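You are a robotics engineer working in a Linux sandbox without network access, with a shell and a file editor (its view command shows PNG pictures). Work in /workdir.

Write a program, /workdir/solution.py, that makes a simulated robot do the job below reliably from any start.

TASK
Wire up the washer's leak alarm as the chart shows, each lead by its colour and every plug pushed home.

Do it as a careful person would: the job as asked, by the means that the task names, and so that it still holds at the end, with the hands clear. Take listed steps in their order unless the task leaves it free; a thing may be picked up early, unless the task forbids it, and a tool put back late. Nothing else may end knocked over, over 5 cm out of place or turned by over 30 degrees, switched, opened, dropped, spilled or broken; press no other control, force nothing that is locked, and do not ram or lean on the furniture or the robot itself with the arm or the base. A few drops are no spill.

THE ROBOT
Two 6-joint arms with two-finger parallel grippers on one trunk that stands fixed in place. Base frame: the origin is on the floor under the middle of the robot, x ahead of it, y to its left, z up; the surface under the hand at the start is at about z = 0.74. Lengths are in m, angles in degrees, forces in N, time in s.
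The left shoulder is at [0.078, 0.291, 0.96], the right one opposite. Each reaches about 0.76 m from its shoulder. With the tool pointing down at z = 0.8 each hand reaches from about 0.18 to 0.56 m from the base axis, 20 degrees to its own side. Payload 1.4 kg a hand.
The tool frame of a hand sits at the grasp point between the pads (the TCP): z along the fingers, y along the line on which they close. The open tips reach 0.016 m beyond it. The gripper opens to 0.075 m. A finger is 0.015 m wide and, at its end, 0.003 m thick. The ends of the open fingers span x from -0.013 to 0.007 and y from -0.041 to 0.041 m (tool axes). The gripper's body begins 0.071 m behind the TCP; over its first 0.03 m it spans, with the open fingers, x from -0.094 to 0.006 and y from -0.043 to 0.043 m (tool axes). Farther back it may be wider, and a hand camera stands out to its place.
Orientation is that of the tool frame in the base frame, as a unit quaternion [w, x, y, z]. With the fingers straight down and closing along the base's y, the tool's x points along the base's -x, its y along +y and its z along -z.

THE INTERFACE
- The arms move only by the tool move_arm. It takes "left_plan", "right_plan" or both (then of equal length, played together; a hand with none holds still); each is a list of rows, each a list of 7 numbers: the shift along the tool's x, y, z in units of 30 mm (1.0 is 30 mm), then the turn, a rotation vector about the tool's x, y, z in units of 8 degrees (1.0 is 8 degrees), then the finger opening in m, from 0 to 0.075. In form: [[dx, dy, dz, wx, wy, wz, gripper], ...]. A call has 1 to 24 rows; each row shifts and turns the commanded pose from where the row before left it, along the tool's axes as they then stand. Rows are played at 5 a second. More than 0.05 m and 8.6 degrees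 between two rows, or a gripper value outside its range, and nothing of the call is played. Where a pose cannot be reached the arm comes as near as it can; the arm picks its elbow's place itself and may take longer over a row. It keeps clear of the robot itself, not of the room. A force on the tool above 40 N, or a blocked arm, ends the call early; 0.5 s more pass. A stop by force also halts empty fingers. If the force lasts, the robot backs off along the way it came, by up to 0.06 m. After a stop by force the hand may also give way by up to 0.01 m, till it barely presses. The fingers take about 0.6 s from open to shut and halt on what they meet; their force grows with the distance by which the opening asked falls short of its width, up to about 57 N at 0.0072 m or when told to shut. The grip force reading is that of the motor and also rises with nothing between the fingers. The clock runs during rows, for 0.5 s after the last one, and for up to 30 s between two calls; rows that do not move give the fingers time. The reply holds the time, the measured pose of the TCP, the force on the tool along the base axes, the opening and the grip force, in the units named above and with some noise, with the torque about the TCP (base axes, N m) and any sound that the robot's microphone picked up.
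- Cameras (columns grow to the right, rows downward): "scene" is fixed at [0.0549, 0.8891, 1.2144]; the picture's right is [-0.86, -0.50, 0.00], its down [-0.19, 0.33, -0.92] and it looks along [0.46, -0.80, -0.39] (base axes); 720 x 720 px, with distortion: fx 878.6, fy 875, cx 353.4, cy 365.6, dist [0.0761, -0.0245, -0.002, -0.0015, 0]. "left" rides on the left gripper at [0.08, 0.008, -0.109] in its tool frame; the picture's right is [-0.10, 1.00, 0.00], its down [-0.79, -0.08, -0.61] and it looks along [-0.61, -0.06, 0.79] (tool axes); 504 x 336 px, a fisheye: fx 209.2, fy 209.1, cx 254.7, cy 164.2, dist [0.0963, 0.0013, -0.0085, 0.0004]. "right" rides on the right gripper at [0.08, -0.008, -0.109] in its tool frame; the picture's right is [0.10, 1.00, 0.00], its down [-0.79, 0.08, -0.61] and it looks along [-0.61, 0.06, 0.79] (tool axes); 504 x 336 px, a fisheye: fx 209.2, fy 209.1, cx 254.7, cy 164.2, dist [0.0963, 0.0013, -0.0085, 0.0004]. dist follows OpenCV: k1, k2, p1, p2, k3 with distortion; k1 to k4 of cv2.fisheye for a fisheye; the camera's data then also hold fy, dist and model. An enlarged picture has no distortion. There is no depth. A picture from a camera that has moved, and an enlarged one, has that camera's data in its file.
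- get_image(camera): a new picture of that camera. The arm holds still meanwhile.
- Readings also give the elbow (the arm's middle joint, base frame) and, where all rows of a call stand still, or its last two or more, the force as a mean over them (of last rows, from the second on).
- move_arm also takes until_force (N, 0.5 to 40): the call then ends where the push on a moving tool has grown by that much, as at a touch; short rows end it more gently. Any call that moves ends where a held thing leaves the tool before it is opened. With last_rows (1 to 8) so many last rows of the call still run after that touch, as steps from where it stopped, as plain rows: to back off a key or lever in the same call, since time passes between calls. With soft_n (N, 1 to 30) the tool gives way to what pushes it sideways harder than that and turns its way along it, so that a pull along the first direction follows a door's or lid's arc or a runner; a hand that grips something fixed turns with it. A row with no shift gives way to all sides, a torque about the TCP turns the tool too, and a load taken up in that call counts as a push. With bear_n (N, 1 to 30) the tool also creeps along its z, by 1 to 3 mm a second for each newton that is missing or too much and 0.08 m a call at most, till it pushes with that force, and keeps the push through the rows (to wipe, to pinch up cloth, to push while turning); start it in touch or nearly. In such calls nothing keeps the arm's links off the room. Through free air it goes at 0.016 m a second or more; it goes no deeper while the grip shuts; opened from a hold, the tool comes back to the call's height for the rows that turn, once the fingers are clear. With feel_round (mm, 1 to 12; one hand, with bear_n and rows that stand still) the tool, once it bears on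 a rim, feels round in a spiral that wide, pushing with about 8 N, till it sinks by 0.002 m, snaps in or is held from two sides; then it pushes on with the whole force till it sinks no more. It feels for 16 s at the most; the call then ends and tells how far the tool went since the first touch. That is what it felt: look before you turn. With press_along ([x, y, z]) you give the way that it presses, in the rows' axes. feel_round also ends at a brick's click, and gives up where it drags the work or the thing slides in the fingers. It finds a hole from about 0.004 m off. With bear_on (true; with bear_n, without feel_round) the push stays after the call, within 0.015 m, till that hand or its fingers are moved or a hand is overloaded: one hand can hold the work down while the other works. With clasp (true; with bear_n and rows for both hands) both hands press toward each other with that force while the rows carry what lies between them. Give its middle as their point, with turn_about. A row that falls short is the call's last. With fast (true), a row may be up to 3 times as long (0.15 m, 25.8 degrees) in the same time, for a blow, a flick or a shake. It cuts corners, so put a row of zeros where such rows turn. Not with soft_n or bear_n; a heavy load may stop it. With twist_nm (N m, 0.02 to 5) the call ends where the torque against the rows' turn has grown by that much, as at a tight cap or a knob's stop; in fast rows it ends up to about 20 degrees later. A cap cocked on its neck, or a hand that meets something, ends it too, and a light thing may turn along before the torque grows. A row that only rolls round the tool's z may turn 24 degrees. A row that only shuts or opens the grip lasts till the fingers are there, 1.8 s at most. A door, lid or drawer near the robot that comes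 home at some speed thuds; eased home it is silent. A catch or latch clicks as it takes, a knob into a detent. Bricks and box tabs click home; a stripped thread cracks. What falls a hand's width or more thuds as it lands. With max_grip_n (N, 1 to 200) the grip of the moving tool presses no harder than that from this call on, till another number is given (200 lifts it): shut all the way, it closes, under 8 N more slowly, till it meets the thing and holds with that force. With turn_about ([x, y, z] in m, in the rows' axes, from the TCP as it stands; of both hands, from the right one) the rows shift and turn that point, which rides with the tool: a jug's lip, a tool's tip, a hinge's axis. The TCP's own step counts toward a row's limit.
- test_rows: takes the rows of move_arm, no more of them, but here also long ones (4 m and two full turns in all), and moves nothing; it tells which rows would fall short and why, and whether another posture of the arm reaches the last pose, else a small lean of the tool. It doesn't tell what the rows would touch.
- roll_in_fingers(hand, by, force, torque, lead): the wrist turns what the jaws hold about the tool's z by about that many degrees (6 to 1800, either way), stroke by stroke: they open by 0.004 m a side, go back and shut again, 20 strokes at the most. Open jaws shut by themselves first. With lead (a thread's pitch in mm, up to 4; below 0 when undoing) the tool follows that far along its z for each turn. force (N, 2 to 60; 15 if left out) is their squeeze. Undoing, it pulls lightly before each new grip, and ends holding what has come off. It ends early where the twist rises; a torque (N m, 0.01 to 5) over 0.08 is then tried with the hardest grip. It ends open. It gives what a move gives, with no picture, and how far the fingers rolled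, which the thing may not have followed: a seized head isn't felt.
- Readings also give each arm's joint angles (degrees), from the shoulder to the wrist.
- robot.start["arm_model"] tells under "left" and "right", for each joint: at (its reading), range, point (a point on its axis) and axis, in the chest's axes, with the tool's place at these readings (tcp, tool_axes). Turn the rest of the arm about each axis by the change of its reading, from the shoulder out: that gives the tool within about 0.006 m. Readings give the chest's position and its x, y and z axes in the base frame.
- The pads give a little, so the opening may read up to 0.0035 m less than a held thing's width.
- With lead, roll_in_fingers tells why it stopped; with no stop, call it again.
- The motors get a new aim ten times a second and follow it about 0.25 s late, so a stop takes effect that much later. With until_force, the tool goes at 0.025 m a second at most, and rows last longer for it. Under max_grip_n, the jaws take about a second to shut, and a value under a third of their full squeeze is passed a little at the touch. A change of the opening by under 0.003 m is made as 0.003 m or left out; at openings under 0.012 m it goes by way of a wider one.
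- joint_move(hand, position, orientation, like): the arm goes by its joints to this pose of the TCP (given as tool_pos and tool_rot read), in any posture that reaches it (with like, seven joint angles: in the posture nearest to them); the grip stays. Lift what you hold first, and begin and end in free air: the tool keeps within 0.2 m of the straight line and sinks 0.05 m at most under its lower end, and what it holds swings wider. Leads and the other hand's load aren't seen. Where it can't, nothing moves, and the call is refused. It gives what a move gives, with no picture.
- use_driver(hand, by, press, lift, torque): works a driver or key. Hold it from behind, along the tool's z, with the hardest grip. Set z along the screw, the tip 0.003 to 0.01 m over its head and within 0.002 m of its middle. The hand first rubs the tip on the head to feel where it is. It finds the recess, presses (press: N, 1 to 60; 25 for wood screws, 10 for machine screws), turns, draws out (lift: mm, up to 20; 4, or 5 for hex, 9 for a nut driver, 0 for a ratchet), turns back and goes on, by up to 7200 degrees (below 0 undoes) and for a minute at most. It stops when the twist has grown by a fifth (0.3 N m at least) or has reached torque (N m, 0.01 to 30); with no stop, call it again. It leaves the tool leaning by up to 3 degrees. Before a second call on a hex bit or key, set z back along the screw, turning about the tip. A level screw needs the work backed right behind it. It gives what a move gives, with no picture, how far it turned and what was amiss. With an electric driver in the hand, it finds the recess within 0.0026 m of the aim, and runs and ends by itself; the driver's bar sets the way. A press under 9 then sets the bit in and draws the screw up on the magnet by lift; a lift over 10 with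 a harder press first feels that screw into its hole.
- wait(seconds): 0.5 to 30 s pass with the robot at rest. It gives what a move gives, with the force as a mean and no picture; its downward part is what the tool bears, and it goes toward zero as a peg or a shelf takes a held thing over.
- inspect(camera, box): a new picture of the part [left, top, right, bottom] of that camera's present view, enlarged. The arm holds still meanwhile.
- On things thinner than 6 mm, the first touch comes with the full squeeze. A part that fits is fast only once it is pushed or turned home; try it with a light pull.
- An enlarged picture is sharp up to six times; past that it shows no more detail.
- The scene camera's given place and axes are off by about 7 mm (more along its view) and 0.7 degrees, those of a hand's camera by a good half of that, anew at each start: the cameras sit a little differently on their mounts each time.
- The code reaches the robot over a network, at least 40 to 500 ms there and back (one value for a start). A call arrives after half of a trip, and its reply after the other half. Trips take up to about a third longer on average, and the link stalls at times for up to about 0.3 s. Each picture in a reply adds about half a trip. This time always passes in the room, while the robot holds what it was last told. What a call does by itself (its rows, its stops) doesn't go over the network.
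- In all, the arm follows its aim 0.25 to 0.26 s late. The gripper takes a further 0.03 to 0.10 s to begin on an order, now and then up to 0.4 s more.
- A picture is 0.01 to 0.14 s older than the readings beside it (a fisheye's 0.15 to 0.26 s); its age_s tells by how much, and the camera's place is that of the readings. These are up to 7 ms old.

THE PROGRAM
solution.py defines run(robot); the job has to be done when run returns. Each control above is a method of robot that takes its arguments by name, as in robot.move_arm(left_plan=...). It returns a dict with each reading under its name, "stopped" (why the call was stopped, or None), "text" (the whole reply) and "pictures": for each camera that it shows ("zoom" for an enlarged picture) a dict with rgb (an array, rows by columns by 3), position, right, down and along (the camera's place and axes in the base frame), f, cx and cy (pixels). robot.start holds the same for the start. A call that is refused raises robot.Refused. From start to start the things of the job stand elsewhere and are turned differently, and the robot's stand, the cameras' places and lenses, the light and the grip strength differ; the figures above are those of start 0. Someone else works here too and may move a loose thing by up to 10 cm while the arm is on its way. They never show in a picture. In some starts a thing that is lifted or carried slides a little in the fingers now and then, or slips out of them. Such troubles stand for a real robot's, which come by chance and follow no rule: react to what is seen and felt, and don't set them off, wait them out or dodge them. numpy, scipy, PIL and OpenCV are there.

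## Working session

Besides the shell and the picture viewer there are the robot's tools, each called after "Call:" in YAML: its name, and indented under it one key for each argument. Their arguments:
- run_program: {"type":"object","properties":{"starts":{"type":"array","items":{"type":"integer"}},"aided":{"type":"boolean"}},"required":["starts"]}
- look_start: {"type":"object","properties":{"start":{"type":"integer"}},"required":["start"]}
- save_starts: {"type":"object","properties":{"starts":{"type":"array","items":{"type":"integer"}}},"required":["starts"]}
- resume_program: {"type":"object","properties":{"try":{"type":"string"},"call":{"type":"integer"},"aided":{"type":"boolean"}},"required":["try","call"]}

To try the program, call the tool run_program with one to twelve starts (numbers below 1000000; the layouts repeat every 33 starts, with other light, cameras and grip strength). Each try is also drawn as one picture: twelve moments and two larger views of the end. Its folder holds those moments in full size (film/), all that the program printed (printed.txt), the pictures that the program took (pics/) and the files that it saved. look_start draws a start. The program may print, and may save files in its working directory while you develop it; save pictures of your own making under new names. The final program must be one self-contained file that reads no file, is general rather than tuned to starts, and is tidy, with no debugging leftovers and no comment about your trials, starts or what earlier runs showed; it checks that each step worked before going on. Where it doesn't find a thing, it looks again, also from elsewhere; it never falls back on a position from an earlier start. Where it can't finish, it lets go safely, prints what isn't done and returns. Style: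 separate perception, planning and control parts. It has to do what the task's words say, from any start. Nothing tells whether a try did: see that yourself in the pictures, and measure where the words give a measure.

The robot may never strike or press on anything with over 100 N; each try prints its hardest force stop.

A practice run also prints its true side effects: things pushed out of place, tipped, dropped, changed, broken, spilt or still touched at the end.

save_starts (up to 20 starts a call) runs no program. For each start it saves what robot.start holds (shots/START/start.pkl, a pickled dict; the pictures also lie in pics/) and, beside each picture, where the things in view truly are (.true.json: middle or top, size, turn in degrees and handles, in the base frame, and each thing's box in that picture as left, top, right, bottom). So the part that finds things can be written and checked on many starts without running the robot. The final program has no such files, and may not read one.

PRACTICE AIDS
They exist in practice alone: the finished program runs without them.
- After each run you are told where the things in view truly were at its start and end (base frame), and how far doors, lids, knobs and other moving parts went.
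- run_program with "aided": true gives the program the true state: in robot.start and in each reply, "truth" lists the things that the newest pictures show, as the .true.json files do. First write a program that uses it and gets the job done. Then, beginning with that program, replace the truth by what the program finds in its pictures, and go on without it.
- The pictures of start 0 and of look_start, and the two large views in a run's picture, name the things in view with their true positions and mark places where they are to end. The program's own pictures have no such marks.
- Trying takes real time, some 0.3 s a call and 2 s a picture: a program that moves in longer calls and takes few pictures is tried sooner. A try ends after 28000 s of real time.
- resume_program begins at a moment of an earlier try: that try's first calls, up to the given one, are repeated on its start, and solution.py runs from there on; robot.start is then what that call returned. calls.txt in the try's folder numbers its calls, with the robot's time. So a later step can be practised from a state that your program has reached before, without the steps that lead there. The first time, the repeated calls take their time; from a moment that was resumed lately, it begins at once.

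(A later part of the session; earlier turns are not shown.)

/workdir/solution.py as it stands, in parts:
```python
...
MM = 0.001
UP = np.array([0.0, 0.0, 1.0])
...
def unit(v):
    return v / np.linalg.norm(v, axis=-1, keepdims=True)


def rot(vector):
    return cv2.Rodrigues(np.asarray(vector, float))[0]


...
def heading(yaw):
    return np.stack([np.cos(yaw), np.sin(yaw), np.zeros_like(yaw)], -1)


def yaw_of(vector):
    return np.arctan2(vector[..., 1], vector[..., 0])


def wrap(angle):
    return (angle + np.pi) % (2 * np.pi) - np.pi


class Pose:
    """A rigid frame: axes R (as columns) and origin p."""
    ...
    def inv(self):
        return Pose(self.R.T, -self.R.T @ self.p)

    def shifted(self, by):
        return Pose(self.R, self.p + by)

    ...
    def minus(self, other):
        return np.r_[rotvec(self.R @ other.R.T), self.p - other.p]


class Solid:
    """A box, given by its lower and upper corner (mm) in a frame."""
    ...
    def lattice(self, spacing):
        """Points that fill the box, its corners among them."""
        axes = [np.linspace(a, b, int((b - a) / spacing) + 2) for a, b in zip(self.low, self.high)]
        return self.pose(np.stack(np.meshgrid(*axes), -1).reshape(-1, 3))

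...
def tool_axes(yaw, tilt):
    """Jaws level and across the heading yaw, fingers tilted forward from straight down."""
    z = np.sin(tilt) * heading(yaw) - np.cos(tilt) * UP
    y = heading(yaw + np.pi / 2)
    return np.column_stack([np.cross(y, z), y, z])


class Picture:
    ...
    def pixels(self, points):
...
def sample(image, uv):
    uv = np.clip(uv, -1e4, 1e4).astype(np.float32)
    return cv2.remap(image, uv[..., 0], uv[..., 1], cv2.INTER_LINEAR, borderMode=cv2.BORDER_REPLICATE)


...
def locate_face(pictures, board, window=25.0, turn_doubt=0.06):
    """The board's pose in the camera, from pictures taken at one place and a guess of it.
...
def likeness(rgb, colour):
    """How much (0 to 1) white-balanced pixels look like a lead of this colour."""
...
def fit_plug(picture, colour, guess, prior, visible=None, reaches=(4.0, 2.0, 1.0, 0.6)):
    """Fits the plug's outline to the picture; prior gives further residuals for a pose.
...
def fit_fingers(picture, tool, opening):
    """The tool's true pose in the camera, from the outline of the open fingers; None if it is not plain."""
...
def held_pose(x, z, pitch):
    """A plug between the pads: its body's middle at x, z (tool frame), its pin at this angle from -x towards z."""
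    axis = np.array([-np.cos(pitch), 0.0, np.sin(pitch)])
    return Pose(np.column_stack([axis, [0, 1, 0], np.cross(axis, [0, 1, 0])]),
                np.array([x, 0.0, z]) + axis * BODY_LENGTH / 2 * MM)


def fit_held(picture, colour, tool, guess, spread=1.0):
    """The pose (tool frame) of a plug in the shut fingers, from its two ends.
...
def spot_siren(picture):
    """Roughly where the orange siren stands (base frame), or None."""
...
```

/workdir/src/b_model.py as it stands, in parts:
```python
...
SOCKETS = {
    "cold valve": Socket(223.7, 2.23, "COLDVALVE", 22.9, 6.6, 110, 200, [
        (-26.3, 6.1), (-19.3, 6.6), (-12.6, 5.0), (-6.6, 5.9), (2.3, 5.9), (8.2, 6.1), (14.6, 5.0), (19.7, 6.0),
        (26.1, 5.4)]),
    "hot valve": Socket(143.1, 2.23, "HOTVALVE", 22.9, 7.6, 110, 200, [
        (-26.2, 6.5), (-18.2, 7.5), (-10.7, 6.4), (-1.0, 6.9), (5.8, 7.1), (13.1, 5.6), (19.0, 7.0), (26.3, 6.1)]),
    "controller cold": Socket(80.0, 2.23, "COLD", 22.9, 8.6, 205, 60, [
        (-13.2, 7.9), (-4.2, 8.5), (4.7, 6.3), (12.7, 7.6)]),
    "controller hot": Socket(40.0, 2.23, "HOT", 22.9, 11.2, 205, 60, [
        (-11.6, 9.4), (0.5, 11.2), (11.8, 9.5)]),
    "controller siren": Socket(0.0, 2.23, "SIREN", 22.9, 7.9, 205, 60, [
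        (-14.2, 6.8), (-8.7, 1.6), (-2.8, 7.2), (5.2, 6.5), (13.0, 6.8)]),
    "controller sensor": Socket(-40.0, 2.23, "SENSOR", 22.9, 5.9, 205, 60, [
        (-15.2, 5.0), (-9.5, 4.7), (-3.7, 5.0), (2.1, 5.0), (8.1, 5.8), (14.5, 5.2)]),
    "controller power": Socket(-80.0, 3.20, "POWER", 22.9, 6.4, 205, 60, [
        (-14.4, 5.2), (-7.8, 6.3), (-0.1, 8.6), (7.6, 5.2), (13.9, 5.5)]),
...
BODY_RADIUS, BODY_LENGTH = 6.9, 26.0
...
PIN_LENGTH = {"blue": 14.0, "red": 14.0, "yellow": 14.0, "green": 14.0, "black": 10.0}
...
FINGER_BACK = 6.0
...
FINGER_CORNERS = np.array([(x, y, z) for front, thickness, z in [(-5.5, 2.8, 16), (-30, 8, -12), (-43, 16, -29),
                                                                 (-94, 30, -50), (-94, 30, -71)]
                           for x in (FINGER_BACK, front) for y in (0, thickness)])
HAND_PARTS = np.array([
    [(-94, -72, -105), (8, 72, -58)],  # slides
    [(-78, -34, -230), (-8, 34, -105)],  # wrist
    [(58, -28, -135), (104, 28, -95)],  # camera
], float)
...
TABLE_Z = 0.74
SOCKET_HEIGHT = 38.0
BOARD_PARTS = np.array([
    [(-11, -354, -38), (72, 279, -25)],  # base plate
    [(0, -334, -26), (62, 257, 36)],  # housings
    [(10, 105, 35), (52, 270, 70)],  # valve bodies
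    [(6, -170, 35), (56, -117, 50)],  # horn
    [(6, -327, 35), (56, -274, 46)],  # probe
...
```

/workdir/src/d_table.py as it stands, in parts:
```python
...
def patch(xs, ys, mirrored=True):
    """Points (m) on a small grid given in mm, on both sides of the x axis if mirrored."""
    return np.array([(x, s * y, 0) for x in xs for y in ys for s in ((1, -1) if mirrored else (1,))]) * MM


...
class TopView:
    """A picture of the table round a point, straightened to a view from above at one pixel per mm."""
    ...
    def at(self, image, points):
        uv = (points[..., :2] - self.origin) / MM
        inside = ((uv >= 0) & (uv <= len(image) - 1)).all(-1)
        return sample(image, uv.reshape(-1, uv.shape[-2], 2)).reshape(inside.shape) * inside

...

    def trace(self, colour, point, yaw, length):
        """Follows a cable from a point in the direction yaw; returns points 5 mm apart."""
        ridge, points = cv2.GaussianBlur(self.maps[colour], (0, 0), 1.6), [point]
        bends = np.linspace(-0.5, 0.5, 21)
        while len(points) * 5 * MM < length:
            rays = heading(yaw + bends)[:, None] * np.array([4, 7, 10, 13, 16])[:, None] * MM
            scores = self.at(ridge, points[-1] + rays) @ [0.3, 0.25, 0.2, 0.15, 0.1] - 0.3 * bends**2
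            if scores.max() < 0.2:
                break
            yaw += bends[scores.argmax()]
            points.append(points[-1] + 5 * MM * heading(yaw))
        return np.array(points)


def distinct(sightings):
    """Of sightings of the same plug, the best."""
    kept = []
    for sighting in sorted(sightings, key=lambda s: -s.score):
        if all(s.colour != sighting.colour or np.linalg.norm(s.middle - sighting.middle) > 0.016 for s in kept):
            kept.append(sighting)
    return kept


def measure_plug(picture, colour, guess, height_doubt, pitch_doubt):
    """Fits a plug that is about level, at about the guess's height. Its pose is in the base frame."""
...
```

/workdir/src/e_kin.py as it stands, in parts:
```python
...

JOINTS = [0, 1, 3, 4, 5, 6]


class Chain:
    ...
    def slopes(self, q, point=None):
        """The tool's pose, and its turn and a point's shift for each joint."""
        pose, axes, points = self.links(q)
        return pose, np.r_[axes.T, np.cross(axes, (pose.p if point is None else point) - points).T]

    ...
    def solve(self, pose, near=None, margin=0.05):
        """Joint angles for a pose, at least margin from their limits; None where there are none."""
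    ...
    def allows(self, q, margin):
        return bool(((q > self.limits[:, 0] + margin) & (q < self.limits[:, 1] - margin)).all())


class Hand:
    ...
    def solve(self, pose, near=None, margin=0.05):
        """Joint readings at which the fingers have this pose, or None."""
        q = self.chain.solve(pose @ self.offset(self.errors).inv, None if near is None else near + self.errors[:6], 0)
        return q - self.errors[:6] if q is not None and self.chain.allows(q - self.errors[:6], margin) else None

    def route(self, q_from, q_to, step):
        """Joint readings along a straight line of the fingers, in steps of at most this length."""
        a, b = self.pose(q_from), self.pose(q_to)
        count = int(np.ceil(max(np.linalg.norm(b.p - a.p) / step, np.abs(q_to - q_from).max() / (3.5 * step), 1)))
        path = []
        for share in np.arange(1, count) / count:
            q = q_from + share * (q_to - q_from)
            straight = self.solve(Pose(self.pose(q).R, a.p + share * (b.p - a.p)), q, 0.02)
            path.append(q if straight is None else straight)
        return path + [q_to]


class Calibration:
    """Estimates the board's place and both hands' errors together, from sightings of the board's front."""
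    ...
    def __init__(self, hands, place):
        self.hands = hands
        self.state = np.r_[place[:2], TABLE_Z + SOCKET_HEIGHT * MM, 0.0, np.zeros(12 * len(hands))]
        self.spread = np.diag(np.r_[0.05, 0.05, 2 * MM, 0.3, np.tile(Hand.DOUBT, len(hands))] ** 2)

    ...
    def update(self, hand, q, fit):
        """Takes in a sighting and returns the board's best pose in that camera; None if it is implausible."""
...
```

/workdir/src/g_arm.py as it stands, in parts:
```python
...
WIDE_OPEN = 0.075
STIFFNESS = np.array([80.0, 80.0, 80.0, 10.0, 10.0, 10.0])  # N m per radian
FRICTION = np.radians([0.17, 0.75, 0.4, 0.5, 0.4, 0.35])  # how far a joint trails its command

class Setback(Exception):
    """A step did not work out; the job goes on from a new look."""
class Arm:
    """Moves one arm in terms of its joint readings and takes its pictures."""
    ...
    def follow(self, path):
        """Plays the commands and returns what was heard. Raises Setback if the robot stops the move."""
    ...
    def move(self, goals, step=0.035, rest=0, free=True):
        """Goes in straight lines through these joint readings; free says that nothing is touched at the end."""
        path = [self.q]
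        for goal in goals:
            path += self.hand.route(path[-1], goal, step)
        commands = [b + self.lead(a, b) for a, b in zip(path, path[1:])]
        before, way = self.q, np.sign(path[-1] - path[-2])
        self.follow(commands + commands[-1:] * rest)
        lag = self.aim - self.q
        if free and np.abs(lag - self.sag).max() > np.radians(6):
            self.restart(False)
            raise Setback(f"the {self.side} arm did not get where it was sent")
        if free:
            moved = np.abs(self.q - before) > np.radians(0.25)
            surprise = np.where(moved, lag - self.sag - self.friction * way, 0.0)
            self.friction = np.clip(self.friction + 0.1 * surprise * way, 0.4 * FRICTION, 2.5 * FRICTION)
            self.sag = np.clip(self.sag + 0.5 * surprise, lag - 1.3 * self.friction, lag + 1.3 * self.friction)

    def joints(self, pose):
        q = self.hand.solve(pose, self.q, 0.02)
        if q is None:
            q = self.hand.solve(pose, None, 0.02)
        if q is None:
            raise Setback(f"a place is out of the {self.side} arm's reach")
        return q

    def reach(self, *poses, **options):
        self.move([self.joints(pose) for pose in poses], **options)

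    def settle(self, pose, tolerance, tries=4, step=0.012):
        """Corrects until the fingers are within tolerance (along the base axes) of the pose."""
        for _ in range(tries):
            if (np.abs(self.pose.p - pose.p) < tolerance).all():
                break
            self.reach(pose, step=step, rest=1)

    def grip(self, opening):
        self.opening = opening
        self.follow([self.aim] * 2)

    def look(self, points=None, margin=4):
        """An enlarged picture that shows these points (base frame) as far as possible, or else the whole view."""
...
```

```bash
cd /workdir && python - <<'E'
s=open('src/d_table.py').read()
s=s.replace('''np.linalg.norm(s.middle - sighting.middle) > 0.016 for s in kept):''','''
               Solid(Pose(rot(UP * s.yaw), s.middle), [(-30, -8, -9), (20, 8, 9)]).distance(sighting.middle) > 0
               for s in kept):''').replace("sighting.colour or \n","sighting.colour or\n")
s=s.replace('''    def trace(self''','''    def cable_near(self, colour, point, yaw):
        """The point and direction of the cable that runs closest to an expected one; None if there is none."""
        ridge = cv2.GaussianBlur(self.maps[colour], (0, 0), 1.2)
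        offsets, turns = np.meshgrid(np.arange(-25, 25.1, 0.5) * MM, np.radians(np.arange(-36, 37, 3.0)))
        middles = point + offsets[..., None] * heading(yaw + np.pi / 2)
        lines = middles[:, :, None] + heading(yaw + turns)[:, :, None] * np.arange(-12, 13, 3)[:, None] * MM
        scores = self.at(ridge, lines).mean(-1) - 10 * np.abs(offsets) - 0.2 * np.abs(turns)
        best = np.unravel_index(scores.argmax(), scores.shape)
        return (middles[best], yaw + turns[best]) if scores.max() > 0.25 else None

    def clutter(self, point, yaw, radius):
        """How much of the room for the fingers beside a plug or cable is taken (0 to 1)."""
        room = point + patch(range(-14, 9, 2), np.arange(radius + 3.5, 17.1, 1.5)) @ rot(UP * yaw).T
        return float(np.mean(self.at(self.leads, room) + 0.1 * (1 - self.at(self.shown, room))))

    def trace(self''')
s+='''def measure_gap(picture, colour, seat):
    """How far a plug stands out of its socket (seat: its pose at home, in the camera); None if there is none."""
    def prior(plug):
        plug = seat.inv @ plug
        return np.r_[plug([4 * MM, 0, 0])[1:] / (0.4 * MM), plug.R[1:, 0] / 0.04]

    fits = [fit_plug(picture, colour, seat @ Pose(p=[-gap, 0, 0]), prior, reaches=(2.5, 1.0, 0.6))
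            for gap in np.arange(0, PIN_LENGTH[colour], 4.0) * MM]
    best = max(fits, key=lambda fit: fit.seen + fit.rear)
    body = sample(picture.balanced, picture.pixels(best.pose(patch(range(-24, -11, 3), (1, 4))))[None])
    if likeness(body, colour).mean() < 0.5 or best.seen < 0.25:
        return None
    return float(-(seat.inv @ best.pose).p[0])


'''
open('src/d_table.py','w').write(s)
s=open('src/e_kin.py').read()
s=s.replace("np.r_[0.05, 0.05, 2 * MM, 0.3,","np.r_[0.05, 0.05, 0.3 * MM, 0.3,")
s=s.replace('''JOINTS = [0, 1, 3, 4, 5, 6]
''','''JOINTS = [0, 1, 3, 4, 5, 6]
STIFFNESS = np.array([80.0, 80.0, 80.0, 10.0, 10.0, 10.0])  # N m per radian
''')
s=s.replace('''    def route(self, q_from, q_to, step):''','''    def strain(self, q, point, force):
        """How far the soft joints have to be commanded beyond q to press with a force at a point."""
        return self.chain.slopes(q + self.errors[:6], point)[1][3:].T @ force / STIFFNESS

    def line(self, q_from, q_to, step):''')
open('src/e_kin.py','w').write(s)
s=open('src/g_arm.py').read()
s=s.replace('''STIFFNESS = np.array([80.0, 80.0, 80.0, 10.0, 10.0, 10.0])  # N m per radian
''','').replace("self.hand.route(","self.hand.line(")
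s=s.replace('''    def grip(self, opening):''','''    def press(self, steps, point, direction):
        """Passes through poses, each with a force along a direction at a point of the finger frame."""
        commands, q = [], self.q
        for pose, force in steps:
            before, q = q, self.joints(pose)
            commands.append(q + self.sag + self.friction * np.sign(q - before) * (force == 0)
                            + self.hand.strain(q, pose(point), force * direction))
        if not all(self.chain.allows(command, 0.0) for command in commands):
            raise Setback(f"the {self.side} arm cannot press so hard there")
        return self.follow(commands)

    def grip(self, opening):''')
open('src/g_arm.py','w').write(s)
E
cat > src/f_plan.py <<'E'
# ======================================================================================
# Planning: where to look, what to take and which way to go
# ======================================================================================

OPEN = 0.024  # the fingers' opening round a plug
HOVER = 0.045
GRIP_TILTS = np.radians([30, 36])
HARDEST_PUSH = 25.0

# Where to pinch a lead: a point, the direction towards the plug's pin, and how far behind the plug's middle it is.
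Handle = namedtuple("Handle", "point yaw behind")
Grasp = namedtuple("Grasp", "hand handle yaw tilt")


def hand_points(opening, holding):
    """Points of the hand (finger frame) that must keep clear of things."""
    levels = FINGER_CORNERS.reshape(-1, 4, 3) + [0, opening / MM / 2, 0]
    finger = np.linspace(levels[:-1], levels[1:], 4).reshape(-1, 3) * MM
    parts = [finger, finger * [1, -1, 1]] + [Solid(Pose(), part).lattice(0.025) for part in HAND_PARTS]
    if holding:
        parts.append(held_pose(-2.5 * MM, 15.5 * MM, GRIP_TILTS[0])(patch(range(-30, 15, 11), (5,))))
    return np.vstack(parts)


EMPTY_HAND, FULL_HAND = hand_points(OPEN, False), hand_points(2 * BODY_RADIUS * MM, True)


def pinch_pose(point, yaw, tilt, depth):
    """The fingers astride a point, their lowest corner this far below it."""
    axes = tool_axes(yaw, tilt)
    return Pose(axes, point - 8 * MM * heading(yaw) - depth * UP - axes @ [FINGER_BACK * MM, 0, 16 * MM])


def grasp_pose(grasp):
    return pinch_pose(grasp.handle.point, grasp.yaw, grasp.tilt, (9 if grasp.handle.behind else 7) * MM)


def within_reach(hand, points, yaws, tilt):
    """A quick test of many grasps at once, a little on the safe side."""
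    wrist = points - (0.22 * np.sin(tilt) - 0.02) * heading(yaws) + (0.22 * np.cos(tilt) + 0.03) * UP
    away = wrist - hand.chain.points[1]
    distance = np.linalg.norm(away, axis=-1)
    return (distance > 0.17) & (distance < 0.48) & (np.abs(wrap(yaws - yaw_of(away))) < np.radians(85))


class Scene:
    """What is known of the work place."""

    def __init__(self, calibration):
        self.calibration, self.hands = calibration, calibration.hands
        self.chart = None
        self.plugged = {}  # for each socket with a plug in it: whether that is known to be home
        self.views = []  # of the table, the newest first

    @property
    def board(self):
        return self.calibration.board

    def seat(self, socket, board=None):
        """The pose of a plug that is home in this socket."""
        return (board or self.board) @ Pose(p=[0, SOCKETS[socket].y * MM, 0])

    def solids(self, without=None):
        board = self.board
        solids = [Solid(board, part) for part in BOARD_PARTS]
        solids += [Solid(self.seat(socket, board), [(-40, -7, -7), (0, 7, 7)])
                   for socket in self.plugged if socket != without]
        return solids + ([Solid(self.chart, CHART_SOLID)] if self.chart else [])

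    def clearance(self, poses, body=EMPTY_HAND, without=None):
        points = np.vstack([pose(body) for pose in poses])
        return min(solid.distance(points).min() for solid in self.solids(without))

    def bareness(self, points):
        """How bare the table was at these points when they were last seen (0 where never)."""
        bare = np.zeros(points.shape[:-1])
        for view in self.views[::-1]:
            bare = np.where(view.at(view.shown, points) > 0.99, view.at(view.bare, points), bare)
        return bare

    def viewpoints(self, point, distances, elevations, yaw=0.0, hands=None):
        """Hands and joint readings that show a point below the fingers, the best first."""
        hands = hands or sorted(self.hands, key=lambda hand: np.linalg.norm(hand.chain.shoulder - point))
        for elevation in np.radians(elevations):
            for hand in hands:
                for distance in distances:
                    axes = tool_axes(yaw, np.radians(77) - elevation)
                    eye = point - distance * (np.cos(elevation) * heading(yaw) - np.sin(elevation) * UP)
                    pose = Pose(axes, eye - axes @ hand.fingers.inv.p)
                    q = hand.solve(pose, margin=0.1) if eye[0] > 0.16 else None
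                    if q is not None and self.clearance([pose]) > 0.025:
                        yield hand, q

    def route(self, hand, q_from, q_to, holding=False):
        """Joint readings to pass through on a free way; a held lead stays low and goes round the board."""
        start, goal, board = hand.pose(q_from), hand.pose(q_to), self.board
        body = FULL_HAND if holding else EMPTY_HAND
        needed = min(0.025, self.clearance([start, goal], body) - 2 * MM)
        a, b = board.inv([start.p, goal.p])
        ways = [[]]
        if holding:
            side = max(a[1], 0.36) if a[1] > 0 else min(a[1], -0.435)
            if a[0] > -0.05:
                ways = [board([(min(b[0], -0.1), a[1], a[2])])] + ways
            ways += [board([(a[0] + dx, side, a[2] + dz), (min(b[0], -0.1), side, a[2] + dz)])
                     for dz in (0, 0.03, 0.06) for dx in (0, -0.05)]
        ways += [[(p[0] - back, p[1], max(p[2], TABLE_Z + height)) for p in (start.p, goal.p)]
                 for height in (0.11, 0.16, 0.22) for back in (0, 0.05, 0.1)]
        for way in ways:
            lengths = np.cumsum(np.linalg.norm(np.diff([start.p, *way, goal.p], axis=0), axis=1)) + 1e-9
            blends = [q_from + share * (q_to - q_from) for share in lengths[:-1] / lengths[-1]]
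            stops = [hand.solve(Pose(hand.pose(q).R, p), q) for q, p in zip(blends, way)] + [q_to]
            if any(q is None for q in stops):
                continue
            poses = [hand.pose(q) for pair in zip([q_from] + stops, stops) for q in hand.line(*pair, 0.02)]
            if self.clearance(poses, body) >= needed:
                return stops
        return None

    def can_grasp(self, grasp):
        pose = grasp_pose(grasp)
        poses = [pose, pose.shifted(HOVER / 2 * UP), pose.shifted(HOVER * UP)]
        return (all(grasp.hand.solve(each, margin=0.12) is not None for each in poses[::2])
                and self.clearance(poses) > 5 * MM)

    def can_push(self, hand, socket, tilt):
        seat = self.seat(socket)
        middle = seat([-BODY_LENGTH / 2 * MM, 0, 0])
        q = hand.solve(pinch_pose(middle, yaw_of(seat.R[:, 0]), tilt, 7 * MM), margin=0.3)
        return q is not None and hand.chain.allows(q + hand.strain(q, middle, HARDEST_PUSH * seat.R[:, 0]), 0.1)

    def plan_connection(self, plugs, sockets, most_clutter):
        """The best way to take one of these plugs to one of these sockets: cost, grasp and socket; or None."""
        options = []
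        for plug in plugs:
            clutter = plug.view.clutter(plug.middle, plug.yaw, BODY_RADIUS)
            for socket in sockets if clutter <= most_clutter else ():
                place = self.seat(socket).p
                options += [(3 * clutter + np.linalg.norm(place - plug.middle) + 2 * (tilt - GRIP_TILTS[0])
                             + abs(place[1] - hand.chain.shoulder[1]) + 0.05 * abs(wrap(plug.yaw)),
                             Grasp(hand, Handle(plug.middle, plug.yaw, 0.0), plug.yaw, tilt), socket)
                            for hand in self.hands for tilt in GRIP_TILTS]
        for cost, grasp, socket in sorted(options, key=lambda option: option[0]):
            if self.can_grasp(grasp) and self.can_push(grasp.hand, socket, grasp.tilt):
                return cost, grasp, socket
        return None

    def handles(self, plug):
        """The places where this plug's lead may be pinched, each with the clutter round it."""
        view = plug.view
        yield Handle(plug.middle, plug.yaw, 0.0), view.clutter(plug.middle, plug.yaw, BODY_RADIUS)
        cable = view.trace(plug.colour, plug.middle - 0.02 * heading(plug.yaw), plug.yaw + np.pi, 0.19)
        for k in range(4, len(cable) - 2, 3):
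            yaw = yaw_of(cable[k - 2] - cable[k + 2])
            yield Handle(cable[k], yaw, 0.02 + 5 * MM * k), view.clutter(cable[k], yaw, 3.0)

    def plan_shift(self, plugs, sockets, anchors, tried):
        """How to bring a plug that cannot be taken as it lies to a better place: a grasp and its final pose.

        anchors are the sockets that already hold this lead; tried are the points pinched so far.
        """
        board = self.board
        places = board(np.array([(x, y, -SOCKET_HEIGHT + BODY_RADIUS) for x in range(-220, 121, 20)
                                 for y in range(-500, 461, 20) if x < -75 or not -430 < y < 350]) * MM)
        places = places[places[:, 0] > 0.33]
        for anchor in anchors:
            places = places[np.linalg.norm(places - self.seat(anchor)([-0.06, 0, 0]), axis=1) < 0.25]
        options = []
        for plug in plugs:
            far = places[np.linalg.norm(places - plug.middle, axis=1) > 0.035]
            room = 1 - self.bareness(far[:, None] + patch(range(-24, 25, 6), range(3, 28, 6))).mean(1)
            for handle, clutter in self.handles(plug):
                for ends, yaws in outcomes(handle, plug, far):
                    cost = (3 * clutter + 4 * room + 1.5 * np.linalg.norm(ends - handle.point, axis=1)
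                            + 0.15 * np.abs(wrap(yaws)) + 1.5 * handle.behind + self.awkwardness(far, yaws, sockets)
                            + 0.3 * sum(np.linalg.norm(point - handle.point) < 0.02 for point in tried))
                    for hand in self.hands:
                        for flip in (0, np.pi):
                            for tilt in np.radians([15, 30, 36]):
                                fit = (within_reach(hand, handle.point, handle.yaw + flip, tilt)
                                       & within_reach(hand, ends, yaws + flip, tilt))
                                options += [(cost[k] + 0.3 * tilt + 0.03 * flip,
                                             Grasp(hand, handle, handle.yaw + flip, tilt), ends[k], yaws[k] + flip)
                                            for k in np.flatnonzero(fit)[np.argsort(cost[fit])[:2]]]
        for _, grasp, end, yaw in sorted(options, key=lambda option: option[0])[:300]:
            final = grasp._replace(handle=grasp.handle._replace(point=end), yaw=yaw)
            if self.can_grasp(grasp) and self.can_grasp(final):
                return grasp, final
        return None

    def awkwardness(self, places, yaws, sockets):
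        """How far plugs at these places are from being easily taken to one of the sockets."""
        return np.min([np.linalg.norm(places - self.seat(socket).p, axis=1)
                       + 1.0 * ~within_reach(hand, places, yaws, GRIP_TILTS[0])
                       + 2.0 * ~within_reach(hand, self.seat(socket).p, 0.0, GRIP_TILTS[0])
                       for socket in sockets for hand in self.hands], 0)


def outcomes(handle, plug, places):
    """Where a handle has to go, and how it is turned there, to bring the plug to each of these places."""
    if not handle.behind:
        for turn in np.radians(np.arange(-150, 151, 30)):
            yield places, np.full(len(places), handle.yaw + turn)
        return
    trailing = yaw_of(plug.middle - places)
    lag = wrap(handle.yaw - trailing)
    pulled = np.linalg.norm(places - plug.middle, axis=1)
    yaws = handle.yaw - lag + 2 * np.arctan(np.tan(lag / 2) * np.exp(-pulled / (handle.behind + 0.05)))
    yield places - handle.behind * heading(yaws), yaws


E
cat > src/h_job.py <<'E'
LEAD_PLACES = [(-150, 130), (-150, -130), (-120, 400), (-120, -420), (130, 420), (130, -440), (-150, 0)]
STANDOFF = 0.016
AIM_PATTERN = np.array([(0, 0), (0, 0), (0, -1.3), (0, 1.3), (1.3, 0), (-1.3, 0), (0, -2.6), (0, 2.6)]) * MM
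MOST_STEPS = 60


class Job:
    """Does the wiring step by step, each from a fresh look."""

    def __init__(self, robot):
        self.arms = [Arm(robot, side) for side in ("left", "right")]
        self.parked = set()
        self.scene, self.wiring = None, {}
        self.fresh, self.last_seen = [], {}
        self.failures, self.pinched = {colour: 0 for colour in PIN_LENGTH}, []

    # ---- getting about

    def arm_of(self, hand):
        return next(arm for arm in self.arms if arm.hand is hand)

    @staticmethod
    def parking(arm, tilt=35, height=0.26):
        return Pose(tool_axes(0.0, np.radians(tilt)), [0.27, 0.42 if arm.side == "left" else -0.42, TABLE_Z + height])

    def go(self, arm, q, holding=False):
        stops = self.scene.route(arm.hand, arm.q, q, holding)
        if stops is None:
            raise Setback(f"no free way for the {arm.side} arm")
        arm.move(stops, step=0.025 if holding else 0.035, rest=2)

    def park(self, arm):
        if arm not in self.parked:
            self.go(arm, arm.joints(self.parking(arm)))
            self.parked.add(arm)

    def travel(self, arm, q):
        for other in self.arms:
            if other is not arm:
                self.park(other)
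        self.parked.discard(arm)
        self.go(arm, q)

    def pictures_of(self, point, half_size, distances, elevations, yaw=0.0, hands=None):
        """Pictures of the surroundings of a point, from one viewpoint after the other."""
        corners = np.array([(x, y, z) for x in (-1, 1) for y in (-1, 1) for z in (-1, 1)]) * half_size
        for hand, q in self.scene.viewpoints(point, distances, elevations, yaw, hands):
            arm = self.arm_of(hand)
            self.travel(arm, q)
            yield arm, arm.look(point + corners @ rot(UP * yaw).T)

    # ---- getting to know the place

    def learn_fingers(self, arm):
        for tilt, height in ((0, 0.21), (-12, 0.18), (10, 0.15)):
            arm.reach(self.parking(arm, tilt, height), rest=2)
            picture = arm.look(arm.pose(np.array([(6, y, z) for y in (-50, 50) for z in (-25, 30)]) * MM), 10)
            fingers = fit_fingers(picture, arm.hand.fingers, arm.width)
            if fingers is not None:
                arm.hand.fingers = fingers
                break
        arm.reach(self.parking(arm), rest=1)
        self.parked.add(arm)

    def find_board(self):
        hands = [arm.hand for arm in self.arms]

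        def assume(siren):
            self.scene = Scene(Calibration(hands, siren - [0.01, SOCKETS["siren"].y * MM, 0]))

        for arm in self.arms[::-1]:
            siren = spot_siren(arm.look())
            if siren is None:
                continue
            assume(siren)
            for looker, picture in self.pictures_of(siren, (0.03, 0.13, 0.06), (0.27, 0.33), (35, 45)):
                nearer = spot_siren(picture)
                assume(siren if nearer is None else nearer)
                if self.sight_board(looker, [picture], search=True):
                    return
        raise Setback("the board was not found")

    def sight_board(self, arm, pictures, search=False):
        """Takes in a sighting of the board's front; returns the board's pose as this hand now finds it."""
        camera, board = pictures[0].pose, self.scene.board
        ahead = camera.R @ unit(np.r_[(np.array(pictures[0].rgb.shape[:2]) / 2 - pictures[0].centre)
                                      / pictures[0].focal, 1])
        pivot = camera.p + ahead * (board.R[:, 0] @ (board.p - camera.p)) / (board.R[:, 0] @ ahead)
        guesses = [(0, 0)] + [(turn, shift) for shift in (0, 0.03, -0.03) for turn in (0, 0.15, -0.15) if search]
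        for turn, shift in guesses:
            guess = Pose(rot(UP * turn), pivot + [shift, 0, 0]) @ Pose(p=-pivot) @ board
            fit = locate_face(pictures, camera.inv @ guess, *((30.0, 0.12) if search else (15.0, 0.04)))
            local = fit and self.scene.calibration.update(arm.hand, pictures[0].q, fit)
            if local:
                return arm.hand.camera(pictures[0].q) @ local
        return None

    def calibrate(self):
        for arm, y, turn in ((self.arms[1], 0.0, 0.25), (self.arms[0], 0.15, 0.0), (self.arms[0], 0.0, -0.25)):
            board = self.scene.board
            pictures = self.pictures_of(board([0, y, 0.01]), (0.0, 0.11, 0.05), (0.25, 0.3), (45, 35),
                                        yaw_of(board.R[:, 0]) + turn, [arm.hand])
            if not any(self.sight_board(arm, [picture], search=True) for _, picture in pictures):
                raise Setback(f"the {arm.side} camera did not find the board")

    def read_chart(self):
        for arm, picture in self.pictures_of(self.scene.board([0.21, 0.04, 0.09]), (0.05, 0.28, 0.14), (0.48, 0.42), (32, 40)):
            break
        self.wiring = {"blue": ("controller cold", "cold valve"), "red": ("controller hot", "hot valve"),
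                       "yellow": ("controller siren", "siren"), "green": ("controller sensor", "sensor"),
                       "black": ("controller power", "battery")}
        self.scene.chart = self.scene.board @ Pose(rot([0, 0.47, 0]), [0.135, 0.04, -0.038])

    # ---- finding leads

    def survey(self, point, turn=0.0):
        """Looks at the table round a point and notes the plugs that lie there."""
        point = np.r_[point[:2], TABLE_Z]
        for _, picture in self.pictures_of(point, (0.14, 0.19, 0), (0.37, 0.31), (74, 66, 58, 50, 42), turn):
            view = TopView(picture, point, 0.23, self.scene.solids())
            self.scene.views = [view] + self.scene.views[:11]
            self.fresh = distinct(self.fresh + [plug for colour in self.wiring for plug in view.plugs(colour)])
            for colour in self.wiring:
                if self.plugs(colour):
                    self.last_seen[colour] = np.mean([plug.middle for plug in self.plugs(colour)], 0)
            return

    def sockets(self, colour, filled=False):
        return [socket for socket in self.wiring[colour] if (socket in self.scene.plugged) == filled]

    def plugs(self, colour):
        return [plug for plug in self.fresh if plug.colour == colour][:len(self.sockets(colour))]

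    def search(self, colour):
        """Looks, from ever more places, until the loose plugs of this colour are seen."""
        near = self.last_seen.get(colour, self.scene.seat(self.wiring[colour][1]).p)
        places = sorted((self.scene.board([x * MM, y * MM, 0]) for x, y in LEAD_PLACES),
                        key=lambda place: np.linalg.norm(place - near))
        first = [(near - [0.03, 0, 0], 0.0)] if colour in self.last_seen else []
        looks = first + [(place, turn) for turn in (0.0, 0.5, -0.5) for place in places]
        for count, (place, turn) in enumerate(looks):
            plugs = [plug for plug in self.plugs(colour) if plug.score > (1.15 if count < 4 else 0)]
            if len(plugs) == len(self.sockets(colour)) or (plugs and count >= 2):
                break
            self.survey(place, turn)
        return self.plugs(colour)

    # ---- taking and moving leads

    def take(self, colour, grasp):
        """Shuts the fingers on a handle, after a close look. Returns the arm and the plug's pose in the fingers."""
        arm, handle = self.arm_of(grasp.hand), grasp.handle
        self.fresh = []
        self.travel(arm, arm.joints(grasp_pose(grasp).shifted(HOVER * UP)))
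        picture = arm.look(handle.point + patch((-45, 40), (45,)) @ rot(UP * grasp.yaw).T)
        view = TopView(picture, handle.point, 0.08, self.scene.solids())
        if handle.behind:
            found = view.cable_near(colour, handle.point, handle.yaw)
        else:
            found = self.close_look(view, colour, handle)
        if found is None:
            raise Setback(f"the {colour} lead is not where it was seen")
        point, yaw = found
        grasp = grasp._replace(handle=handle._replace(point=point, yaw=yaw), yaw=grasp.yaw + wrap(yaw - handle.yaw))
        if self.scene.clearance([grasp_pose(grasp)]) < 2 * MM:
            raise Setback(f"no room for the fingers at the {colour} lead")
        return arm, self.pinch(arm, grasp)

    @staticmethod
    def close_look(view, colour, handle):
        near = [plug for plug in view.plugs(colour)
                if np.linalg.norm(plug.middle - handle.point) < 0.035 and abs(wrap(plug.yaw - handle.yaw)) < 0.7]
        if not near:
            return None
        plug = max(near, key=lambda each: each.score - 10 * np.linalg.norm(each.middle - handle.point))
        guess = Pose(rot(UP * plug.yaw), plug.middle + BODY_LENGTH / 2 * MM * heading(plug.yaw))
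        fit = measure_plug(view.picture, colour, guess, 2.5 * MM, 0.07)
        pose = fit.pose if fit.seen > 0.45 else guess
        return pose([-BODY_LENGTH / 2 * MM, 0, 0]), yaw_of(pose.R[:, 0])

    def pinch(self, arm, grasp):
        pose, handle = grasp_pose(grasp), grasp.handle
        above = pose.shifted(0.019 * UP)
        arm.reach(above, step=0.012, rest=1)
        arm.settle(above, np.array([1.5, 1.5, 3]) * MM, tries=2)
        arm.reach(pose, step=0.007, rest=1, free=False)
        arm.grip(0.0)
        least, most = (0.0005, 0.0048) if handle.behind else (0.0102, 0.0141)
        if not least < arm.width < most:
            self.let_go(arm)
            raise Setback("the fingers did not get a clean hold")
        x, _, z = arm.pose.inv(handle.point)
        return held_pose(x, z, np.arcsin(-arm.pose.R[2, 0]))

    def lift(self, arm, backward, pull):
        """Draws the lead back from under what may lie on it, then raises it."""
        drawn = arm.pose.shifted(pull * backward + 6 * MM * UP)
        if self.scene.clearance([drawn]) < 3 * MM or arm.hand.solve(drawn, arm.q) is None:
            drawn = arm.pose.shifted(6 * MM * UP)
        arm.reach(drawn, drawn.shifted((HOVER - 4 * MM) * UP), step=0.012, rest=2)

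    def let_go(self, arm):
        arm.grip(OPEN)
        for away in (HOVER * UP - 0.01 * heading(yaw_of(arm.pose.R[:, 1]) - np.pi / 2), HOVER * UP, [-0.03, 0, 0.03]):
            if arm.hand.solve(arm.pose.shifted(away), arm.q, 0.02) is not None:
                arm.reach(arm.pose.shifted(away), step=0.015, free=False)
                return

    def put_down(self, arm):
        """Lays what the fingers still hold on the table, clear of the board."""
        try:
            pose, back = arm.pose, -self.scene.board.R[:, 0]
            drop = pose.p[2] - TABLE_Z - 0.021
            for distance in np.arange(0, 0.2, 0.02) if arm.width > 0.0005 else ():
                over = pose.shifted(distance * back)
                if self.scene.clearance([over, over.shifted(-drop * UP)], FULL_HAND) > 0.04:
                    arm.reach(over, over.shifted(-drop * UP), step=0.015, free=False)
                    break
        finally:
            self.let_go(arm)

    def shift(self, colour, grasp, final):
        """Moves a plug, by its body or by its cable, to a better place."""
        self.pinched.append(grasp.handle.point)
        arm, _ = self.take(colour, grasp)
        try:
            goal, backward = grasp_pose(final).shifted(3 * MM * UP), -heading(grasp.handle.yaw)
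            way = (goal.p - arm.pose.p) @ backward
            self.lift(arm, backward, np.clip(way, 0.0, 0.06))
            self.go(arm, arm.joints(goal.shifted(HOVER * UP)), holding=not grasp.handle.behind)
            arm.reach(goal, step=0.015, free=False)
        except Setback:
            self.put_down(arm)
            raise
        self.let_go(arm)
        self.last_seen[colour] = final.handle.point + final.handle.behind * heading(final.yaw)

    # ---- plugging in

    def look_at_held(self, arm, colour, held, spread):
        picture = arm.look((arm.pose @ held)(patch((-32, 36), (10,))))
        if not 0.0102 < arm.width < 0.0141:
            raise Setback(f"the {colour} plug is no longer properly held")
        fit = fit_held(picture, colour, arm.hand.fingers, held, spread)
        return picture, (fit.pose if min(fit.front, fit.rear) > 0.5 else held)

    @staticmethod
    def aimed(seat, held, colour, standoff, offset=(0, 0)):
        """The fingers' pose with the pin's tip this far before the socket."""
        return seat @ Pose(p=[-standoff - PIN_LENGTH[colour] * MM, *offset]) @ held.inv

    def enter(self, arm, colour, socket, held):
        """Brings the pin into the socket's mouth. Returns the seat and the plug's pose in the fingers."""
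        seat = self.scene.seat(socket)
        self.go(arm, arm.joints(self.aimed(seat, held, colour, 0.04, (0, 0.025))), holding=True)
        for offset in AIM_PATTERN:
            arm.reach(*(self.aimed(seat, held, colour, s) for s in (STANDOFF + 0.008, STANDOFF)), step=0.012, rest=2)
            close, held = self.look_at_held(arm, colour, held, 0.6)
            wide = arm.look(seat(np.array([(0, y, z) for y in (-0.12, 0.12) for z in (-0.02, 0.04)])))
            board = self.sight_board(arm, [wide, close])
            if board is None:
                continue
            seat = self.scene.seat(socket, board)
            near = self.aimed(seat, held, colour, 3 * MM, offset)
            arm.reach(near, step=0.005, rest=1)
            arm.settle(near, np.array([2.0, 0.45, 0.45]) * MM)
            steps = [(self.aimed(seat, held, colour, s * MM, offset), force)
                     for s, force in ((1, 0), (-1, 0), (-3, 0), (-5, 0), (-6, 1.5), (-6, 3), (-6, 4), (-6, 2), (-6, 0))]
            arm.press(steps, held([-0.012, 0, 0]), seat.R[:, 0])
            if self.gap(arm, seat, held) < (PIN_LENGTH[colour] - 3.5) * MM:
                return seat, held
        raise Setback(f"the {colour} plug did not go into the {socket} socket")

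    @staticmethod
    def gap(arm, seat, held):
        return -(seat.inv @ arm.pose @ held).p[0]

    def press_home(self, arm, seat, held):
        """Pushes ever harder, rocking the plug a little so that it cannot jam. Tells whether it clicked."""
        grip = held([-0.012, 0, 0])
        for count, force in enumerate((12.0, 17.0, 22.0, HARDEST_PUSH, 22.0)):
            pivot = arm.pose(grip) + np.clip(self.gap(arm, seat, held), 0, 0.008) * seat.R[:, 0]
            axes = seat.R @ held.R.T

            def rocked(phase, share=1.0, pivot=pivot, count=count):
                turn = np.radians(2.5) * share * np.array([0, np.sin(phase), np.sin(phase / 2) * (count > 1)])
                turned = rot(seat.R @ turn) @ axes
                return Pose(turned, pivot - turned @ grip)

            steps = [(rocked(0), force * share) for share in np.arange(1, 6) / 5]
            steps += [(rocked(phase), force) for phase in np.arange(1, 15) * 2 * np.pi / 7]
            steps += [(rocked(0), force * share) for share in np.arange(4, -1, -1) / 5]
            heard = arm.press(steps, grip, seat.R[:, 0])
            if ("snap" in heard or "click" in heard) and self.gap(arm, seat, held) < 3.5 * MM:
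                return True
        return False

    def connect(self, colour, grasp, socket):
        arm, held = self.take(colour, grasp)
        others = [plug for plug in self.last_plugs if np.linalg.norm(plug - grasp.handle.point) > 0.02]
        if others:
            self.last_seen[colour] = 0.75 * others[0] + 0.25 * self.scene.seat(socket)([-0.15, 0, 0])
        try:
            self.lift(arm, -heading(grasp.yaw), 0.015)
            _, held = self.look_at_held(arm, colour, held, 1.0)
            seat, held = self.enter(arm, colour, socket, held)
        except Setback:
            self.put_down(arm)
            raise
        self.finish_push(arm, colour, socket, seat, held)

    def finish_push(self, arm, colour, socket, seat, held):
        self.scene.plugged[socket] = False
        try:
            clicked = self.press_home(arm, seat, held)
        finally:
            self.let_go(arm)
        gap = self.inspect(colour, socket)
        if gap is not None:
            self.scene.plugged[socket] = gap < (2.0 if clicked else 0.6) * MM

    def inspect(self, colour, socket):
        """How far the plug stands out of this socket; None (and noted) if it is not in it."""
        seat, empty = self.scene.seat(socket), 0
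        for turn in (0.0, 0.4, -0.4):
            for arm, picture in self.pictures_of(seat([-0.01, 0, 0.005]), (0.035, 0.08, 0.02), (0.24,),
                                                 (60, 54, 48, 42), yaw_of(seat.R[:, 0]) + turn):
                board = self.sight_board(arm, [picture])
                if board is not None:
                    camera = arm.hand.camera(picture.q)
                    gap = measure_gap(picture, colour, camera.inv @ self.scene.seat(socket, board))
                    if gap is not None:
                        return gap
                    empty += 1
                break
        if not empty:
            raise Setback(f"the {socket} socket could not be seen")
        del self.scene.plugged[socket]
        return None

    def push_again(self, colour, socket):
        """Takes hold of a plug that is in its socket but not known to be home, and pushes it."""
        gap = self.inspect(colour, socket)
        if gap is None:
            return
        seat = self.scene.seat(socket)
        middle, yaw = seat([-gap - BODY_LENGTH / 2 * MM, 0, 0]), yaw_of(seat.R[:, 0])
        hands = sorted(self.scene.hands, key=lambda hand: abs(hand.chain.shoulder[1] - middle[1]))
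        grasp = Grasp(hands[0], Handle(middle, yaw, 0.0), yaw, GRIP_TILTS[0])
        arm = self.arm_of(grasp.hand)
        self.travel(arm, arm.joints(grasp_pose(grasp).shifted(0.03 * UP)))
        wide = arm.look(seat(np.array([(0, y, z) for y in (-0.12, 0.12) for z in (-0.02, 0.04)])))
        seat = self.scene.seat(socket, self.sight_board(arm, [wide]))
        middle = seat([-gap - BODY_LENGTH / 2 * MM, 0, 0])
        held = self.pinch(arm, grasp._replace(handle=Handle(middle, yaw, 0.0)))
        self.finish_push(arm, colour, socket, seat, held)

    # ---- the whole job

    def next_colour(self):
        """A lead that is begun, else the one that lies nearest and most freely."""
        def cost(colour):
            plugs = self.plugs(colour)
            if colour not in self.last_seen:
                return 2.0 + self.failures[colour]
            aside = abs(self.scene.board.inv(self.last_seen[colour])[1] + 0.04)
            clutter = sum(plug.view.clutter(plug.middle, plug.yaw, BODY_RADIUS) for plug in plugs)
            return (aside > 0.33) + clutter + 0.1 * aside + 0.3 * self.failures[colour] - 2 * len(self.sockets(colour, True))

        return min((colour for colour in self.wiring if self.sockets(colour)), key=cost, default=None)

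    def step(self, colour):
        plugs, sockets = self.search(colour), self.sockets(colour)
        if not plugs:
            raise Setback(f"no loose {colour} plug was found")
        self.last_plugs = [plug.middle for plug in plugs]
        plan = self.scene.plan_connection(plugs, sockets, 0.06)
        if plan is None:
            shift = self.scene.plan_shift(plugs, sockets, self.sockets(colour, True), self.pinched)
            if shift is not None:
                return self.shift(colour, *shift)
            plan = self.scene.plan_connection(plugs, sockets, 1.0)
        if plan is None:
            self.fresh = []
            raise Setback(f"the {colour} lead cannot be taken")
        return self.connect(colour, *plan[1:])

    def work(self):
        for arm in self.arms:
            self.learn_fingers(arm)
            arm.opening = OPEN
        self.find_board()
        self.calibrate()
        self.read_chart()
        for x, y in LEAD_PLACES[:2]:
            self.survey(self.scene.board([x * MM, y * MM, 0]))
        colours = {socket: colour for colour, sockets in self.wiring.items() for socket in sockets}
        for _ in range(MOST_STEPS):
            loose = [socket for socket, home in self.scene.plugged.items() if not home]
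            colour = colours[loose[0]] if loose else self.next_colour()
            if colour is None:
                return
            try:
                if loose:
                    self.push_again(colour, loose[0])
                else:
                    self.step(colour)
            except Setback as setback:
                print(f"Trying again: {setback}")
                self.failures[colour] += 1


def run(robot):
    job = Job(robot)
    try:
        job.work()
    except Setback as setback:
        print(f"Stopped: {setback}")
    for arm in job.arms:
        job.park(arm)
E
cat >> src/b_model.py <<'E'

CHART_SOLID = [(-3, -270, 0), (160, 270, 300)]


E
cat > dev/hook.py <<'E'


# ---------------------------------------------------------------- dev hook
import pickle, traceback, builtins
np.set_printoptions(precision=4, suppress=True, linewidth=170)
def ypr(R): return Rotation.from_matrix(R).as_euler('ZYX',degrees=True).round(1)
_LOG=[]; _N=[0]; _F=open('log.txt','w'); _CALL=[0,0.]; _SUM=[]
def log(*a): _F.write(f'[{_CALL[0]} p{_N[0]}] '+' '.join(str(x) for x in a)+'\n'); _F.flush()
def print(*a): log('PRINT',*a); _SUM.append(' '.join(str(x) for x in a)[:110])
def mm(v): return (np.asarray(v)/MM).round(1)
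def _pack(o):
    if isinstance(o,Pose): return ('pose',o.R,o.p)
    if isinstance(o,Picture): return ('pic',o.serial)
    if isinstance(o,tuple) and hasattr(o,'_fields'): return {k:_pack(v) for k,v in zip(o._fields,o) if k not in('view','hand')}
    if isinstance(o,(list,tuple)): return [_pack(v) for v in o]
    if isinstance(o,Solid): return ('solid',o.pose.R,o.pose.p,np.array([o.low,o.high])/MM)
    if isinstance(o,(Hand,Arm)): return o.side
    if isinstance(o,(TopView,Job,Scene)) or callable(o): return None
    return o
def _wrap(owner,name,show=None,store=True,before=None):
    f=owner[name] if isinstance(owner,dict) else getattr(owner,name)
    static=not isinstance(owner,dict) and isinstance(owner.__dict__[name],staticmethod)
    def g(*a,**k):
        if before: log(name,before(*a,**k))
        r=f(*a,**k)
        if store: _LOG.append((name,_CALL[0],_pack(a),_pack(r)))
        if show:
            t=show(r,*a,**k)
            if t is not None: log(' ',name,t)
        return r
    if isinstance(owner,dict): owner[name]=g
    else: setattr(owner,name,staticmethod(g) if static else g)
_look=Arm.look
def _l(self,*a,**k):
    P=_look(self,*a,**k); _N[0]+=1; P.serial=_N[0]
    _LOG.append(('look',_CALL[0],P.serial,self.side,self.gain,{k:_pack(v) for k,v in P.__dict__.items() if k not in('rgb','balanced')})); return P
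Arm.look=_l
G=globals()
_wrap(G,'fit_fingers',lambda r,p,t,o:None if r is None and log('NO FINGERS') else mm(r.p-t.p) if r else None)
_wrap(G,'locate_face',lambda r,*a:'NONE' if r is None else f'{len(r.marks)} marks {[m[-6:] for m in r.marks if m in SOCKETS]} e {r.error:.2f}')
_wrap(G,'fit_held',lambda r,p,c,t,g,s:f'{mm(r.pose.p)} {ypr(r.pose.R)[1]} from {mm(g.p)} {ypr(g.R)[1]} q {r.front:.2f} {r.rear:.2f} {r.seen:.2f} dtip {mm((g.inv@r.pose)([.014,0,0])-[.014,0,0])}')
_wrap(G,'measure_plug',lambda r,p,c,g,*a:f'{r.pose.p} {ypr(r.pose.R)} d {mm(r.pose.p-g.p)} q {r.front:.2f} {r.rear:.2f} {r.seen:.2f}')
_wrap(G,'measure_gap',lambda r,*a:'NONE' if r is None else mm(r))
_wrap(TopView,'__init__')
_wrap(Job,'survey',lambda r,j,p,*a:f"{p[:2].round(2)} "+'; '.join(f'{s.colour[:3]} {s.middle[0]:.3f},{s.middle[1]:.3f} {np.degrees(wrap(s.yaw)):.0f} s{s.score:.2f} c{s.view.clutter(s.middle,s.yaw,BODY_RADIUS):.2f}' for s in j.fresh if s.view is j.scene.views[0]),False)
def _g(g): return f'{g.hand.side} {g.handle.point[:2].round(3)} yaw {np.degrees(wrap(g.yaw)):.0f} tilt {np.degrees(g.tilt):.0f} behind {g.handle.behind:.3f}'
_wrap(Job,'connect',None,False,lambda j,c,g,s:f'===== {c} -> {s} '+_g(g))
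_wrap(Job,'shift',None,False,lambda j,c,g,f:(_SUM.append('shift '+c),f'===== {c} '+_g(g)+' TO '+_g(f))[1])
_wrap(Job,'push_again',None,False,lambda j,c,s:(_SUM.append('again '+s),f'===== {c} {s}')[1])
_wrap(Arm,'grip',lambda r,a,o:f'w {mm(a.width)} z {mm(a.pose.p[2]-TABLE_Z)} aim-z {mm(a.hand.pose(a.aim-a.sag).p-a.pose.p)}' if o==0 else None,False)
_wrap(Arm,'settle',lambda r,a,p,t,**k:f'{mm(a.pose.p-p.p)} {np.degrees(a.pose.minus(p)[:3]).round(1)}',False)
_wrap(Arm,'press',lambda r,a,s,*x:f'F {max(f for _,f in s)} {r}',False)
_wrap(Job,'gap',lambda r,a,s,h:f'{mm(r)} front {mm((s.inv@a.pose@h).p[1:])} ypr {ypr((s.inv@a.pose@h).R)[:2]} w {mm(a.width)}',False)
class _Robot:
    def __init__(s,r): s.r=r; s.start=r.start; s.Refused=r.Refused
    def __getattr__(s,n):
        f=getattr(s.r,n)
        def g(**k):
            o=f(**k); _CALL[0]+=1; _CALL[1]=o.get('clock',0)
            if n!='inspect':
                x=[l for l in o['text'].split('\n') if not l.startswith(('left','right','chest','clock','heard'))]
                if x or o['stopped']: log('  ROBOT',n,o['stopped'],x)
            return o
        return g
_run=run
def run(robot):
    global JOB
    init=Job.__init__
    def i2(s,r):
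        global JOB
        JOB=s; init(s,r)
    Job.__init__=i2
    try: _run(_Robot(robot))
    except BaseException: builtins.print(traceback.format_exc()[-900:]); log(traceback.format_exc())
    st={k:v for k,v in robot.start.items() if k!='pictures'}
    pickle.dump((st,_LOG,None if JOB.scene is None else JOB.scene.calibration.state),open('log.pkl','wb'))
    builtins.print('home',sum(JOB.scene.plugged.values()) if JOB.scene else None,'|',' | '.join(_SUM)[:700])
E
cat > dev/build.sh <<'E'
#!/bin/sh
cd /workdir; cat src/*.py "$@" > solution.py; python -m py_compile solution.py && wc -l solution.py
E
chmod +x dev/build.sh; sed -i 's/^MOST_STEPS = 60/MOST_STEPS = 14/' src/h_job.py; dev/build.sh dev/hook.py
```

```text
1740 solution.py
```

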